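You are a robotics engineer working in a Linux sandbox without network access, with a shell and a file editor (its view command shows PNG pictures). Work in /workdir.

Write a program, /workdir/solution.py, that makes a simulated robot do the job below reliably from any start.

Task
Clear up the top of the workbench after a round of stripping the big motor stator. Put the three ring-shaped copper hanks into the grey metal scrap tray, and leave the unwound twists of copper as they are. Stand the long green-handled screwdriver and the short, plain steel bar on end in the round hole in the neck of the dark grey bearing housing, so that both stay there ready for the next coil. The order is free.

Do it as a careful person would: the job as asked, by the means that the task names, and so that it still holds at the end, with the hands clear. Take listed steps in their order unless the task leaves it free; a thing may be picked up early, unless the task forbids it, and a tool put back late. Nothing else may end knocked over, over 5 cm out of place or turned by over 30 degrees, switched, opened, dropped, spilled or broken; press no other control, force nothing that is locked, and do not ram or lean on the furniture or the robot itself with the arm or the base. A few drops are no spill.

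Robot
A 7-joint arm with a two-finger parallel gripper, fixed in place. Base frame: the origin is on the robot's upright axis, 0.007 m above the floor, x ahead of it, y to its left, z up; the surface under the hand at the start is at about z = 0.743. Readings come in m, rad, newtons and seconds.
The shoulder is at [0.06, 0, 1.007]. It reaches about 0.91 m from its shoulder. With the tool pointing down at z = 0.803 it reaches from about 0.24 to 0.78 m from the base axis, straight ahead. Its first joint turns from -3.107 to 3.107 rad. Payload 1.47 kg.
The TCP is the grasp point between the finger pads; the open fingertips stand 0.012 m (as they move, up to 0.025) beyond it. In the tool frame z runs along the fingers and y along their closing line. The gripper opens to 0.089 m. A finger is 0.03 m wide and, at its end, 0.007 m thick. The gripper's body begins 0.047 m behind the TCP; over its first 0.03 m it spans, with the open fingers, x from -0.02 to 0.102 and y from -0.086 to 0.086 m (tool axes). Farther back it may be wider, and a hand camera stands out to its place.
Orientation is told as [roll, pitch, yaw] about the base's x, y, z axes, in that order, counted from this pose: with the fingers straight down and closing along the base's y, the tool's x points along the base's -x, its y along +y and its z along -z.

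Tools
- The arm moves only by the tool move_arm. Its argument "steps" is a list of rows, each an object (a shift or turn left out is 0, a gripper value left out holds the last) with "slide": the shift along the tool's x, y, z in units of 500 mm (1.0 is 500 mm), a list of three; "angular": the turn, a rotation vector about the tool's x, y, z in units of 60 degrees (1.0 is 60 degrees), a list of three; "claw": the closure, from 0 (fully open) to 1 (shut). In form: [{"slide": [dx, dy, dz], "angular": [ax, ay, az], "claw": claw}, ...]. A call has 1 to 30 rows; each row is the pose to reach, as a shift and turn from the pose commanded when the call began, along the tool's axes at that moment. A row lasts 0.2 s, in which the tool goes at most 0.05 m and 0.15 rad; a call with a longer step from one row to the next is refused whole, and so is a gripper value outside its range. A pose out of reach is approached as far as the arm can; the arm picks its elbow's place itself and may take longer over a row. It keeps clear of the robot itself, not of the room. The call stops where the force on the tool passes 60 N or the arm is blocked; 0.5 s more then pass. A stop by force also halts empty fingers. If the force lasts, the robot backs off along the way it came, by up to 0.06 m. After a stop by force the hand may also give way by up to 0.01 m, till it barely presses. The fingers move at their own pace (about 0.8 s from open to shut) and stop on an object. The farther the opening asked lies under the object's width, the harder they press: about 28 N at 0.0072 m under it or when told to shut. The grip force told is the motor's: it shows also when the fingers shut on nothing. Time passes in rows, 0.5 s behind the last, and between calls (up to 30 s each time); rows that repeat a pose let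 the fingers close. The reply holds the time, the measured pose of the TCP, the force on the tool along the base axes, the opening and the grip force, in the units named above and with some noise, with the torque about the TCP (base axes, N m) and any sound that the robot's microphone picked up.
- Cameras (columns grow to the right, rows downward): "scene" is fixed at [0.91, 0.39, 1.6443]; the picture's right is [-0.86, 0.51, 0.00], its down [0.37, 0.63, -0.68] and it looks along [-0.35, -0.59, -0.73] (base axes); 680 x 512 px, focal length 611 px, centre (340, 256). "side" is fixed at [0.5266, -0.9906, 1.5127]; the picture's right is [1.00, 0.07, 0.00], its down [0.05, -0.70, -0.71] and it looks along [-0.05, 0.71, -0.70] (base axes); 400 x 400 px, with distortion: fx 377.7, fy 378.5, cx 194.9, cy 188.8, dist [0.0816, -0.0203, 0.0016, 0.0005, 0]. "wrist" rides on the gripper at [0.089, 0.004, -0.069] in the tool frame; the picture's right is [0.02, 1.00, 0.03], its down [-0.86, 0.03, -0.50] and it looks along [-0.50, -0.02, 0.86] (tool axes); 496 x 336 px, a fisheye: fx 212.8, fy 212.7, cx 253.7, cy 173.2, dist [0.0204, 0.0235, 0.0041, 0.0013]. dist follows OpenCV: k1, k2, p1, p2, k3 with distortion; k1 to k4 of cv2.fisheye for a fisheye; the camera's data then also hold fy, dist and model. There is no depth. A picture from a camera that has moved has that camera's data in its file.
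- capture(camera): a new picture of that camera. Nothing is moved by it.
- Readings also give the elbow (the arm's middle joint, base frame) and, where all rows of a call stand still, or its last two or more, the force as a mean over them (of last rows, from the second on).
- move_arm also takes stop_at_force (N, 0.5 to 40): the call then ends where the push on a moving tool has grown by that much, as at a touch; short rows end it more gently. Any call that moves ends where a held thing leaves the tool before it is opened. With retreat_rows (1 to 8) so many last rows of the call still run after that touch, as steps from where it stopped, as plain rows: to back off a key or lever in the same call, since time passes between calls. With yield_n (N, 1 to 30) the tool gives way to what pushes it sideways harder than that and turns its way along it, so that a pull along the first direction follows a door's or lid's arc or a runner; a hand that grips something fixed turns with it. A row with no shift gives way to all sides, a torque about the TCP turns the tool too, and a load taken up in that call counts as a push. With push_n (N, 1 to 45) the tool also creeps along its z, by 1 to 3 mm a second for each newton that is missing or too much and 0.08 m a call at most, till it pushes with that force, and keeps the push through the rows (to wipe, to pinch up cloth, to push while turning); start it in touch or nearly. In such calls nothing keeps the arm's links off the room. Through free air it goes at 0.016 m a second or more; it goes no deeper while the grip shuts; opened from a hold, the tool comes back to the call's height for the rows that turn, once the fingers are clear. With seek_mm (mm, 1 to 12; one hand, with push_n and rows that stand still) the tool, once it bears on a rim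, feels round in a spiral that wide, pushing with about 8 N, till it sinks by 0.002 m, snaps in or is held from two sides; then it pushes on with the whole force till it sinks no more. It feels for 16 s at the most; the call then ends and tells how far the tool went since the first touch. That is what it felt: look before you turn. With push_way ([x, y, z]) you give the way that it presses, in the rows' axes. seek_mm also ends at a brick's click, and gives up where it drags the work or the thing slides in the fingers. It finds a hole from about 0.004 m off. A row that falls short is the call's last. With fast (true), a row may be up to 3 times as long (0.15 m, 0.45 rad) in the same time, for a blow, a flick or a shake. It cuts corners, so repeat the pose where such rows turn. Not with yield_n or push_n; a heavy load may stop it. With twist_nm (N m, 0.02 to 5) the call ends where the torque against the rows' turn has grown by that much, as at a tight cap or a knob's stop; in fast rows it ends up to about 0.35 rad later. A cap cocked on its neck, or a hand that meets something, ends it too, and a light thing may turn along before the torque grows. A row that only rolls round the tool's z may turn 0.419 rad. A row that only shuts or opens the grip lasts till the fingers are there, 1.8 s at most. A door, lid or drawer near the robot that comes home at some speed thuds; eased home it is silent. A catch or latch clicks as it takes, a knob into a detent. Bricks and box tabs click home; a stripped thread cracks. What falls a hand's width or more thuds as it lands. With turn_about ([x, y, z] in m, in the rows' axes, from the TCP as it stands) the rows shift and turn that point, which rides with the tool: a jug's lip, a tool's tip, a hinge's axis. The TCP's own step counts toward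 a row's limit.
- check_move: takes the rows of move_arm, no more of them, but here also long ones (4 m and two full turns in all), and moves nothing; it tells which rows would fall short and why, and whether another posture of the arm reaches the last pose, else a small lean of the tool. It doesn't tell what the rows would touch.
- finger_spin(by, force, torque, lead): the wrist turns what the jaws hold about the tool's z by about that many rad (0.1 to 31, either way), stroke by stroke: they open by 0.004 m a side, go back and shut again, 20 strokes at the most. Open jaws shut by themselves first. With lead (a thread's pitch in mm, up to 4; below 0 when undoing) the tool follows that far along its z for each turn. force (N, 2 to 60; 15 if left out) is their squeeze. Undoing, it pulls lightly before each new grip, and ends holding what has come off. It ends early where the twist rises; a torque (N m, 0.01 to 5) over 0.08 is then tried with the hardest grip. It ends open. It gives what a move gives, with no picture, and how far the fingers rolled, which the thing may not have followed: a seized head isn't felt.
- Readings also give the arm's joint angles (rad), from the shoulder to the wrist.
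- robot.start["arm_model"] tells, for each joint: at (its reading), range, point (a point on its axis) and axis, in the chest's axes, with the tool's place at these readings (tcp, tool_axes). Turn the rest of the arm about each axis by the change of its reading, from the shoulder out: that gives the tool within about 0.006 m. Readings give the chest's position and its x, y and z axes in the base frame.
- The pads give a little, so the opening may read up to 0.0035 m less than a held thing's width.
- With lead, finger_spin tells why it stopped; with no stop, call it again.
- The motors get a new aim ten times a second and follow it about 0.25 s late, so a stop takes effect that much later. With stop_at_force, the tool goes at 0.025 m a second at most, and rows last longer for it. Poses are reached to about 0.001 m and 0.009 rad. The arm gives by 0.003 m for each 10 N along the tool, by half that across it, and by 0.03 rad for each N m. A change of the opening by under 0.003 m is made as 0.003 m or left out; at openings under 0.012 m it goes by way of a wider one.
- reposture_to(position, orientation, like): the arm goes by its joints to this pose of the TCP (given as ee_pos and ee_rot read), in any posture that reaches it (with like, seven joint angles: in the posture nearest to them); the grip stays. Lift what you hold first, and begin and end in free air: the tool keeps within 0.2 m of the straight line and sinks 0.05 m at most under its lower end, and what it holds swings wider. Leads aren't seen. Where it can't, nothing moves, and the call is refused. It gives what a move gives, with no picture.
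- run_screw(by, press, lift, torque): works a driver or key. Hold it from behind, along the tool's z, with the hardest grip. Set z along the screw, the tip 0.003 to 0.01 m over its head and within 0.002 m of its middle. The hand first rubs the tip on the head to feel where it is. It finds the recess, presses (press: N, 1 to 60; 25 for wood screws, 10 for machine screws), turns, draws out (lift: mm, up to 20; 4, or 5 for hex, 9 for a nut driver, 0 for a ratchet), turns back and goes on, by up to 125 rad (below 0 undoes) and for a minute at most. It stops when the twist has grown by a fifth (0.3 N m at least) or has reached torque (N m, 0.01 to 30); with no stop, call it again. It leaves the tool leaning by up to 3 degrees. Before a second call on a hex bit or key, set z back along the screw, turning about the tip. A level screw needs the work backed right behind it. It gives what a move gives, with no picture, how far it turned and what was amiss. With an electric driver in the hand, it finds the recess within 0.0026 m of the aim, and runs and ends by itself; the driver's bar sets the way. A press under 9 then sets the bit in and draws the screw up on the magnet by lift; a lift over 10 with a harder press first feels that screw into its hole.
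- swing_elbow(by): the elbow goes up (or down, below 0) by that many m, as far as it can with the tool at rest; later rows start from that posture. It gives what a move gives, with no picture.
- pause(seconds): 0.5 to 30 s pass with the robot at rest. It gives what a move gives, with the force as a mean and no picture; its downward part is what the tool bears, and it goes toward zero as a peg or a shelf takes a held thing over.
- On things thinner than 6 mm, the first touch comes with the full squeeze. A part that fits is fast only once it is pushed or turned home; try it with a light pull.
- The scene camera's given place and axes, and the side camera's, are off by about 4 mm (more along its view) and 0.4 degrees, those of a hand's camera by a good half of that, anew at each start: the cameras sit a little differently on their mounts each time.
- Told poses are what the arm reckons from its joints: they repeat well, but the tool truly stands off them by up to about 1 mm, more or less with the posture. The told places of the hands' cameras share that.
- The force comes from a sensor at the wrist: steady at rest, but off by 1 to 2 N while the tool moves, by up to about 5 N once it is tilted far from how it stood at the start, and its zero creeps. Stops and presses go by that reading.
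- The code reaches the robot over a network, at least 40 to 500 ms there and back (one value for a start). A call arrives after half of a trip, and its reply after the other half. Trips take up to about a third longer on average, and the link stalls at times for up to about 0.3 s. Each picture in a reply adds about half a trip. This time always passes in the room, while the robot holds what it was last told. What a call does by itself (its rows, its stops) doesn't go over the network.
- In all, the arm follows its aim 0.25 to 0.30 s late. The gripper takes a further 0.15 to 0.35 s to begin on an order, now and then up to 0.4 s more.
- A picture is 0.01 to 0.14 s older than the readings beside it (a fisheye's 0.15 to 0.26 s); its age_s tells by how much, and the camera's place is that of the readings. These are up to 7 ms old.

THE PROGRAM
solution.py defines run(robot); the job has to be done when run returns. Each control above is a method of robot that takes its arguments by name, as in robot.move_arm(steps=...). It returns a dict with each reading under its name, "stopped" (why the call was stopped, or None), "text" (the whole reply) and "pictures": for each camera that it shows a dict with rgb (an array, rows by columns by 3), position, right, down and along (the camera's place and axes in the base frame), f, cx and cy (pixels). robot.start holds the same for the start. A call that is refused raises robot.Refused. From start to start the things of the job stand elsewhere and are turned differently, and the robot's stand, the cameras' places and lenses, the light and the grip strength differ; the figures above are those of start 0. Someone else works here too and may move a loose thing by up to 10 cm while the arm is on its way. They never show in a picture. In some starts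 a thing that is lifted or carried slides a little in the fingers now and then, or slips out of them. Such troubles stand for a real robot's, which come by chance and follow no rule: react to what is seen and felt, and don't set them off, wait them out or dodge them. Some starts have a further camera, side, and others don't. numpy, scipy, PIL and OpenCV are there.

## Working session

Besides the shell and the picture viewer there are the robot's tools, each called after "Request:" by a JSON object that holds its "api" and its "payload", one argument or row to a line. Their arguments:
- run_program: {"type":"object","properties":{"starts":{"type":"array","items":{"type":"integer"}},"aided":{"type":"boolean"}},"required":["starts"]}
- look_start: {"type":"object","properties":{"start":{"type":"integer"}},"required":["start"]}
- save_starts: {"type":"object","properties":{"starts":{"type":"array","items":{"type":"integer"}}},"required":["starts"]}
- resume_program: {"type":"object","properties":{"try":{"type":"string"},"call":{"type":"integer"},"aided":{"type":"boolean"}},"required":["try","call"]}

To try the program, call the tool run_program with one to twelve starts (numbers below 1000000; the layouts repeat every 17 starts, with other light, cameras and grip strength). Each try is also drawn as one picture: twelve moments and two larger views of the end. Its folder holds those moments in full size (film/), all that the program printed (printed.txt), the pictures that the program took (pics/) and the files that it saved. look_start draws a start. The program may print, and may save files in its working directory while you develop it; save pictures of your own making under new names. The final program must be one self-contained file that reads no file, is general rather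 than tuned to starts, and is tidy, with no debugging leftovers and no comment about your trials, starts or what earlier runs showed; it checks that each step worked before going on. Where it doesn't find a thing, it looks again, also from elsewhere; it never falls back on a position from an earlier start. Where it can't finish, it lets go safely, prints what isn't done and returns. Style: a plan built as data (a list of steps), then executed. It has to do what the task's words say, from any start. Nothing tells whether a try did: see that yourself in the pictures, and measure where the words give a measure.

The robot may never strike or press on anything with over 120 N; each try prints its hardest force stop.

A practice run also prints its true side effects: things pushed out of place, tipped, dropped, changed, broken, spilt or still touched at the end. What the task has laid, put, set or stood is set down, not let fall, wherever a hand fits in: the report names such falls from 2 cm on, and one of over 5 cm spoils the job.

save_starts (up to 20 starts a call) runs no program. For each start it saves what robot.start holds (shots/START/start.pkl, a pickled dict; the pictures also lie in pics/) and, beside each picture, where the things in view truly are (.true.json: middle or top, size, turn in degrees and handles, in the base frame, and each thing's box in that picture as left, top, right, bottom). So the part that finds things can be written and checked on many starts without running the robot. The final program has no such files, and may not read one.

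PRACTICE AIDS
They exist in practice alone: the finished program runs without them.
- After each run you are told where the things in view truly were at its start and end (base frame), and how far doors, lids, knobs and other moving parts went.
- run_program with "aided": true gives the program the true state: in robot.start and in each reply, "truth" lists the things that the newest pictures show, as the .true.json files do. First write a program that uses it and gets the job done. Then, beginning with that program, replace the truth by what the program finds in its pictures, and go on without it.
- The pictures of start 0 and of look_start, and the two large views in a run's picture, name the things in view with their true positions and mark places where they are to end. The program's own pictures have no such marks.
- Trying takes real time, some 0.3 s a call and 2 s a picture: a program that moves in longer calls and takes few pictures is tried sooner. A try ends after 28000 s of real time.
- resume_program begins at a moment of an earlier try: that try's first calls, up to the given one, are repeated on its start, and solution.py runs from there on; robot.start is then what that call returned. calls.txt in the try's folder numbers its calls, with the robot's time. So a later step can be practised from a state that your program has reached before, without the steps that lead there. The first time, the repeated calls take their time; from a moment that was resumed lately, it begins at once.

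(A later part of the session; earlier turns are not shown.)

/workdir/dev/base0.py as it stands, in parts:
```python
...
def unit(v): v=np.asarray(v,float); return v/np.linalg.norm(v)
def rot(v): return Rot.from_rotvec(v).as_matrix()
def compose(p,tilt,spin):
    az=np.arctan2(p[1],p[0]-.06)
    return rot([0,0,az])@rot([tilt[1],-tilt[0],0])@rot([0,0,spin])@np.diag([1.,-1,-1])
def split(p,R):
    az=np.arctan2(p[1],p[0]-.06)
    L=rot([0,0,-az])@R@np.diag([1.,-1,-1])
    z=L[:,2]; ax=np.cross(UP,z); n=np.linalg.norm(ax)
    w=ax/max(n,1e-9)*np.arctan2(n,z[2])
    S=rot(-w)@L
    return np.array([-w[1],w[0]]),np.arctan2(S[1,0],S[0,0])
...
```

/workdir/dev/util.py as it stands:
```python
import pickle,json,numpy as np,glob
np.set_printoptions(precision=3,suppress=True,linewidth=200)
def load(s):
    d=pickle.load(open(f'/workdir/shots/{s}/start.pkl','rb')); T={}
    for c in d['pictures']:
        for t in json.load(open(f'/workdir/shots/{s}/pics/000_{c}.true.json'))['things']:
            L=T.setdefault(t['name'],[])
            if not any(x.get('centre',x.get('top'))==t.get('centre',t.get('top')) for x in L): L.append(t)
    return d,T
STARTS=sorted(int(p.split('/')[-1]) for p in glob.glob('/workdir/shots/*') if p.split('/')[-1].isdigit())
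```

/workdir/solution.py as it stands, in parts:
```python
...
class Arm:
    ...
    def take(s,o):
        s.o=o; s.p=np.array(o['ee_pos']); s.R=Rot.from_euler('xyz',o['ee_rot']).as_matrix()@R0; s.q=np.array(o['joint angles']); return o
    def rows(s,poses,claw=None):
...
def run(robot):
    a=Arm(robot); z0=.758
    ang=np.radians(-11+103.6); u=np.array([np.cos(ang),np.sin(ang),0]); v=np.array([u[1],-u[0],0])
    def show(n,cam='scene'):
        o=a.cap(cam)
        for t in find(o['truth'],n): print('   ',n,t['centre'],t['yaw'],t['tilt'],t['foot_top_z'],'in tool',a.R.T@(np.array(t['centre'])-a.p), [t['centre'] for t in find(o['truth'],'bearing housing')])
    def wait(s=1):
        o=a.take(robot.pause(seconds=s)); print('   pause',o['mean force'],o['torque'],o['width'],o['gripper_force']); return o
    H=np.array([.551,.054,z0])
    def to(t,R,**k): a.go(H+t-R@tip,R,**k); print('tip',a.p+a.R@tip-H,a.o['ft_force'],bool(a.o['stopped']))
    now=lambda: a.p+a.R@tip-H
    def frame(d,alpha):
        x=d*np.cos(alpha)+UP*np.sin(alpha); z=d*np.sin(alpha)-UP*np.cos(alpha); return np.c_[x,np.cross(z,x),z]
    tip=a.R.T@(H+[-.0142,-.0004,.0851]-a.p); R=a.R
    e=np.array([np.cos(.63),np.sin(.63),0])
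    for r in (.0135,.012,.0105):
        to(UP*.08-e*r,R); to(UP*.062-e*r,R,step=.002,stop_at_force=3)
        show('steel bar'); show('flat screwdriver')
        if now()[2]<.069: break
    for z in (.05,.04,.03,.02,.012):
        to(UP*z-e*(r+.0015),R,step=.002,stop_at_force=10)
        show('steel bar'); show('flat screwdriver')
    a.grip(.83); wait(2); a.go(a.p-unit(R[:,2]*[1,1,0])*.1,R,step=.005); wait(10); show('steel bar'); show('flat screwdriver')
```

```bash
cd /workdir/dev && cat > t_ik.py <<'E'
from util import *
exec(open('base0.py').read())
d,T=load(5); m=d['arm_model']; chest=np.array(d['chest position'])
AX=np.array(m['axis']);AX/=np.linalg.norm(AX,axis=1)[:,None];PT=np.array(m['point'])+chest;AT=np.array(m['at']);TCP=np.array(m['tcp'])+chest;TR=np.array(m['tool_axes']).T
def fk(q):
    R=np.eye(3);t=np.zeros(3);A=[];P=[]
    for j in range(7):
        A.append(R@AX[j]);P.append(R@PT[j]+t);Rj=rot(AX[j]*(q[j]-AT[j]));t=R@(PT[j]-Rj@PT[j])+t;R=R@Rj
    return R@TCP+t,R@TR,np.array(A),np.array(P)
def ik(q,p,R):
    for i in range(5):
        p0,R0_,A,P=fk(q);J=np.vstack([np.cross(A,p0-P).T,A.T*.3]);e=np.r_[p-p0,Rot.from_matrix(R@R0_.T).as_rotvec()*.3]
        q=q+J.T@np.linalg.solve(J@J.T+1e-5*np.eye(6),e)
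    return q
def swivel(q):
    p,R,A,P=fk(q);w=unit(P[5]-P[0]);e=P[3]-P[0];e-=w*(e@w);u=unit(UP-w*w[2]);return np.arctan2(np.cross(u,e)@w,u@e)
import re
Q=[np.array(x.split(),float) for x in re.findall(r' q \[([^\]]*)\]',open('../runs/016_start5/printed.txt').read())][:10]
Q6=[np.array(x.split(),float) for x in re.findall(r' q \[([^\]]*)\]',open('../runs/006_start5/printed.txt').read())]
for Q in (Q,[AT]+Q6):
  for qa,qb in zip(Q,Q[1:]):
    pa,Ra=fk(qa)[:2];pb,Rb=fk(qb)[:2]
    t0,s0=split(pa,Ra);t1,s1=split(pb,Rb);q=qa
    if abs(s0)>2.3 and s0*q[6]>0: s0-=np.sign(s0)*2*np.pi
    for f in np.linspace(0,1,20):
        p=pa+(pb-pa)*f;q=ik(q,p,compose(p,t0+(t1-t0)*f,s0+(s1-s0)*f))
    print(qb,q-qb,'swivel real %.3f emu %.3f'%(swivel(qb),swivel(q)))
  print()
E
python3 t_ik.py
```

```text
[ 0.545  0.794 -0.627  1.484  0.461  1.033 -1.367] [-0.0085 -0.0045  0.0126  0.0008 -0.0111 -0.0032  0.006 ] swivel real -0.434 emu -0.424
[ 0.518  0.81  -0.604  1.552  0.478  0.953 -1.41 ] [ 0.0063  0.0033 -0.0089 -0.0006  0.0084  0.0025 -0.0046] swivel real -0.424 emu -0.431
[ 0.527  0.775 -0.611  1.511  0.449  1.023 -1.374] [ 0.0056  0.0029 -0.0082 -0.0005  0.0072  0.0021 -0.0039] swivel real -0.415 emu -0.422
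[ 0.562  0.733 -0.658  1.408  0.421  1.162 -1.332] [-0.0135 -0.0071  0.0213  0.0011 -0.0166 -0.0045  0.0088] swivel real -0.431 emu -0.415
[ 0.934  0.463 -0.712  1.763  0.297  1.063 -1.065] [ 0.0022  0.0009 -0.0028 -0.0001  0.0017  0.0004 -0.0011] swivel real -0.307 emu -0.309
[ 0.869  0.398 -0.745  1.251  0.234  1.616 -1.019] [ 0.0077  0.0029 -0.0121 -0.0003  0.0054  0.001  -0.0032] swivel real -0.325 emu -0.332
[ 0.929 -0.182 -0.459  2.7   -2.632  1.021  2.787] [-0.0242  0.0022  0.0245 -0.0005  0.0006 -0.0023  0.004 ] swivel real 0.082 emu 0.077
[ 0.742 -0.3   -0.625  2.777 -3.019  0.937  2.899] [ 0.0122 -0.0027 -0.0131  0.0001 -0.0002  0.0005 -0.0046] swivel real 0.179 emu 0.184
[ 0.754 -0.265 -0.623  2.782 -3.011  0.977  2.918] [ 0.001  -0.0002 -0.0011  0.     -0.      0.     -0.0003] swivel real 0.157 emu 0.157

[ 1.379  0.213 -0.843  1.742  0.166  1.264 -0.119] [-0.003  -0.0007  0.0035  0.     -0.0011 -0.0002  0.0008] swivel real -0.181 emu -0.180
[ 0.838  0.571 -0.628  1.676  0.384  1.021 -1.471] [ 0.007   0.0029 -0.0091 -0.0004  0.0064  0.0017 -0.0039] swivel real -0.330 emu -0.336
[ 0.787  0.668 -0.552  1.723  0.44   0.874 -1.508] [ 0.017   0.007  -0.0215 -0.0014  0.0184  0.0053 -0.0111] swivel real -0.331 emu -0.347
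[ 0.808  0.534 -0.593  1.651  0.328  1.063 -1.436] [ 0.0194  0.0071 -0.0254 -0.001   0.0164  0.0039 -0.0101] swivel real -0.297 emu -0.312
[ 1.114  1.026 -0.424  0.761  0.363  1.407 -0.735] [-0.0036 -0.0016  0.0099  0.0005 -0.0087 -0.0014  0.0028] swivel real -0.366 emu -0.358
[ 1.131  1.066 -0.398  0.892  0.37   1.239 -0.745] [ 0.007   0.0029 -0.0163 -0.0008  0.0151  0.0027 -0.0054] swivel real -0.347 emu -0.362
[ 1.129  1.082 -0.389  0.906  0.368  1.208 -0.745] [ 0.0029  0.0012 -0.0065 -0.0003  0.0062  0.0011 -0.0022] swivel real -0.342 emu -0.348
[ 1.096  1.023 -0.379  0.763  0.328  1.4   -0.721] [ 0.0075  0.0029 -0.0201 -0.0009  0.0175  0.0026 -0.0056] swivel real -0.327 emu -0.345
[ 0.935  0.846 -1.11   1.45   0.766  1.314  1.728] [-0.0047 -0.0074  0.0112  0.001  -0.0103 -0.0054  0.0047] swivel real -0.767 emu -0.755
[ 0.763  1.007 -1.005  1.417  0.871  1.197  1.609] [-0.0024 -0.0034  0.0055  0.0005 -0.0054 -0.0029  0.0021] swivel real -0.799 emu -0.793
[ 0.747  1.044 -0.965  1.429  0.895  1.141  1.595] [ 0.0041  0.0054 -0.0087 -0.0008  0.0088  0.0049 -0.0034] swivel real -0.791 emu -0.800
[ 0.749  1.042 -0.965  1.429  0.894  1.143  1.597] [ 0.0001  0.0002 -0.0003 -0.      0.0003  0.0002 -0.0001] swivel real -0.790 emu -0.790
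[ 0.754  0.991 -0.986  1.424  0.86   1.183  1.607] [ 0.0036  0.0048 -0.0078 -0.0007  0.0076  0.0042 -0.003 ] swivel real -0.776 emu -0.784
[ 1.194  0.845 -1.068  1.682  0.801  1.114  1.813] [ 0.0023  0.0034 -0.0044 -0.0005  0.0044  0.0026 -0.0022] swivel real -0.724 emu -0.729
[ 1.147  0.677 -1.22   1.321  0.637  1.566  1.986] [-0.003  -0.0054  0.0088  0.0007 -0.0072 -0.0033  0.0036] swivel real -0.730 emu -0.721
[ 1.679  0.948 -1.216  2.73   0.431 -1.145  0.782] [ 0.0069  0.0139 -0.0089  0.0016 -0.0052  0.0055  0.0162] swivel real -0.908 emu -0.924
[ 1.318  0.951 -1.274  2.773  0.112 -1.45   0.883] [-0.0007 -0.0017  0.001  -0.0001  0.0001 -0.0002 -0.0019] swivel real -0.928 emu -0.926
[ 1.26   1.002 -1.183  2.756  0.178 -1.491  0.897] [ 0.0038  0.0076 -0.0048  0.0004 -0.0001  0.0013  0.0086] swivel real -0.961 emu -0.970
[ 1.307  0.909 -1.283  2.737  0.016 -1.34   0.862] [ 0.0029  0.0077 -0.0046  0.     -0.0015  0.0001  0.0088] swivel real -0.883 emu -0.891
[ 1.445  0.866 -1.34   2.941  0.037 -1.424  0.846] [-0.0017 -0.0052  0.0025 -0.0001  0.0011 -0.0002 -0.0056] swivel real -0.876 emu -0.870
[ 1.998  0.763 -1.066  2.63   0.927 -0.867  0.321] [ 0.1909  0.3075 -0.2242  0.0728 -0.237   0.2247  0.4068] swivel real -0.675 emu -1.041
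[ 1.349  0.883 -1.215  1.532  0.747  0.979  0.269] [ 0.0048  0.0112 -0.0135 -0.0016  0.0165  0.0078 -0.0077] swivel real -0.845 emu -0.861
[ 1.292  1.03  -1.031  1.623  0.895  0.738  0.215] [ 0.0036  0.0056 -0.007  -0.001   0.0092  0.0048 -0.0042] swivel real -0.826 emu -0.834
[ 1.278  1.066 -1.007  1.616  0.934  0.716  0.201] [-0.0051 -0.0074  0.0096  0.0013 -0.0126 -0.0066  0.0056] swivel real -0.833 emu -0.822
[ 1.279  1.061 -1.009  1.616  0.93   0.717  0.202] [ 0.0008  0.0012 -0.0015 -0.0002  0.0019  0.001  -0.0009] swivel real -0.831 emu -0.833
[ 1.333  0.932 -1.15   1.585  0.805  0.894  0.244] [ 0.0002  0.0003 -0.0004 -0.0001  0.0005  0.0003 -0.0002] swivel real -0.837 emu -0.837
[ 2.04   0.874 -1.426  2.169 -0.496  0.841 -1.241] [ 0.0168  0.088  -0.0335  0.009   0.1159 -0.0359 -0.082 ] swivel real -0.875 emu -0.967
[ 2.061  0.812 -1.637  2.449 -0.752  0.567 -1.147] [-0.0021  0.0628 -0.002   0.0104  0.0922 -0.0388 -0.0644] swivel real -0.833 emu -0.895
[ 2.019  0.833 -1.581  2.452 -0.752  0.545 -1.1  ] [ 0.0001  0.0032 -0.0003  0.0005  0.0046 -0.0021 -0.0032] swivel real -0.848 emu -0.851
[ 2.274  0.557 -1.503  2.407 -0.84   0.97  -0.935] [ 0.0262  0.2341 -0.0522  0.0282  0.2388 -0.1464 -0.1711] swivel real -0.566 emu -0.804
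```

```bash
cd /workdir/dev && cat > m0_head.py <<'E'
"""Clear the workbench: copper hanks into the scrap tray, screwdriver and bar into the housing's bore."""
from dataclasses import dataclass, field, replace
from itertools import product

import cv2
import numpy as np
from scipy.optimize import least_squares
from scipy.spatial import cKDTree
from scipy.spatial.transform import Rotation

UP = np.array([0.0, 0.0, 1.0])


# ---------------------------------------------------------------- geometry

def unit(v):
    return v / np.maximum(np.linalg.norm(v, axis=-1, keepdims=True), 1e-9)


def turn(rotvec):
    return Rotation.from_rotvec(rotvec).as_matrix()


def heading(angle):
    return np.stack([np.cos(angle), np.sin(angle), np.zeros_like(angle)], axis=-1)


def bearing(v):
    return np.arctan2(v[..., 1], v[..., 0])


def wrap(angle):
    return (angle + np.pi) % (2 * np.pi) - np.pi

E
cat > m1_kin.py <<'E'

# ---------------------------------------------------------------- arm

TOOL_AT_ZERO = np.diag([-1.0, 1.0, -1.0])


class Kinematics:
    """Forward and inverse kinematics for many postures at once."""

    def __init__(self, start):
        model, chest, axes = start["arm_model"], np.array(start["chest position"]), np.array(start["chest axes"])
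        self.axis = unit(np.array(model["axis"]) @ axes)
        self.point = np.array(model["point"]) @ axes + chest
        self.tcp = np.array(model["tcp"]) @ axes + chest
        self.tool = (np.array(model["tool_axes"]) @ axes).T
        self.at = np.array(model["at"])
        self.low, self.high = np.array(model["range"]).T
        self.shoulder = self.point[0]

    def forward(self, q):
        """Tool positions, tool rotations, joint points and joint axes."""
        rot, shift = np.tile(np.eye(3), (len(q), 1, 1)), np.zeros((len(q), 3))
        points, axes = [], []
        for j in range(7):
            points.append(rot @ self.point[j] + shift)
            axes.append(rot @ self.axis[j])
            rot = rot @ turn(np.outer(q[:, j] - self.at[j], self.axis[j]))
            shift = points[j] - rot @ self.point[j]
        return rot @ self.tcp + shift, rot @ self.tool, np.stack(points, 1), np.stack(axes, 1)

    def solve(self, pos, rot, seed=None):
        """Postures for the poses, elbow up unless seeded, and which of them reach."""
        if seed is None:
            seed = np.tile([0.0, 0.4, 0.0, 1.7, 0.0, 1.2, 0.0], (len(pos), 1))
            seed[:, 0] = bearing(pos - 0.25 * rot[:, :, 2] - self.shoulder)
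            local = self.forward(seed)[1].transpose(0, 2, 1) @ rot
            seed[:, 6] = np.arctan2(local[:, 1, 0] - local[:, 0, 1], local[:, 0, 0] + local[:, 1, 1])
        q = np.array(np.broadcast_to(seed, (len(pos), 7)))
        freedom = np.array([1, 1, 0.1, 1, 1, 1, 1])
        for _ in range(20):
            now_pos, now_rot, points, axes = self.forward(q)
            error = np.hstack([pos - now_pos, 0.3 * Rotation.from_matrix(rot @ now_rot.transpose(0, 2, 1)).as_rotvec()])
            jac = np.concatenate([np.cross(axes, now_pos[:, None] - points), 0.3 * axes], axis=2) * freedom[:, None]
            step = (jac @ np.linalg.solve(jac.transpose(0, 2, 1) @ jac + 1e-4 * np.eye(6), error[..., None]))[..., 0]
            q += freedom * step / np.maximum(1, np.abs(step).max(1, keepdims=True) / 0.3)
            q[:, 6] = wrap(q[:, 6])
            q[:, :6] = np.clip(q[:, :6], self.low[:6], self.high[:6])
        return q, (np.linalg.norm(error, axis=1) < 0.001) & (np.minimum(q - self.low, self.high - q).min(1) > 0.12)

E
cat > c1.py <<'E'
import pickle
def run(robot):
    k=Kinematics(robot.start); log=[dict(cam=c,pic=p,truth=robot.start['truth'],o={x:robot.start[x] for x in('ee_pos','ee_rot','width')}) for c,p in robot.start['pictures'].items()]
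    state={'o':robot.start}
    def post(q):
        p,R,_,_=k.forward(q[None]); t=state['o']['time_s']
        try: o=robot.reposture_to(position=p[0].tolist(),orientation=Rotation.from_matrix(R[0]@TOOL_AT_ZERO).as_euler('xyz').tolist(),like=q.tolist())
        except robot.Refused as e: print('REFUSED',q.round(2),e); return
        print('dq %.2f dt %.1f'%(np.abs(q-state['o']['joint angles']).max(),o['time_s']-t),'qerr %.3f'%np.abs(q-o['joint angles']).max(),'perr %.4f'%np.linalg.norm(p[0]-o['ee_pos']),o['stopped'] or '',end=' | '); state['o']=o
    def cap(c):
        o=robot.capture(camera=c); log.append(dict(cam=c,pic=o['pictures'][c],truth=o['truth'],o={x:state['o'][x] for x in('ee_pos','ee_rot','width')}))
    az=bearing(np.array(robot.start['ee_pos'])-k.shoulder); s=np.sign(robot.start['joint angles'][6])
    state['o']=robot.move_arm(steps=[{'claw':1.}])
    for da,j7 in ((.5,1.9),(0,1.9),(0,-1.9),(-.5,-1.9)):
        post(np.array([az+s*da,-.25,0,1.9,0,1.5,s*j7])); cap('wrist')
    T={t['name']:t for e in log for t in e['truth']}
    a=np.radians(T['steel bar']['yaw']+103.6);u=heading(a);v=heading(a-np.pi/2);o=np.array(T['flat screwdriver']['centre'])-u*.147-v*.103;o[2]=T['steel bar']['foot_top_z'][0]
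    for uu,vv,h in ((.2,-.03,.25),(.4,-.03,.22),(.62,-.07,.22),(.38,0,.13),(.2,.03,.15),(.18,-.06,.13)):
        p=o+u*uu+v*vv+UP*h; r=np.linalg.norm((p-k.shoulder)[:2]); tilt=np.clip((r-.3)*1.5,0,.55)
        R=turn(UP*bearing(p-k.shoulder))@turn([0,-tilt,0])@np.diag([1.,-1,-1])
        q,ok=k.solve(p[None],R[None])
        if ok[0]: post(q[0]); cap('wrist')
        else: print('noik',uu,vv,h)
    pickle.dump(log,open('log.pkl','wb'))
E
cat m0_head.py m1_kin.py c1.py > ../solution.py; python3 - <<'E'
from util import *
exec(open('../solution.py').read())
d,T=load(5);k=Kinematics(d)
p,R,P,A=k.forward(np.array([[0,-.25,0,1.9,0,1.5,1.9]]));print(p,R,P)
print(k.solve(p,R))
E
```

```text
[[0.46  0.    1.107]] [[[-0.323 -0.946 -0.008]
  [-0.946  0.323 -0.   ]
  [ 0.003  0.008 -1.   ]]] [[[ 0.06   0.     1.007]
  [ 0.06   0.     1.007]
  [-0.012  0.     1.291]
  [ 0.038  0.     1.304]
  [ 0.386  0.     1.354]
  [ 0.386  0.     1.354]
  [ 0.461  0.     1.256]]]
(array([[ 0.  , -0.25, -0.  ,  1.9 , -0.  ,  1.5 ,  1.9 ]]), array([ True]))
```

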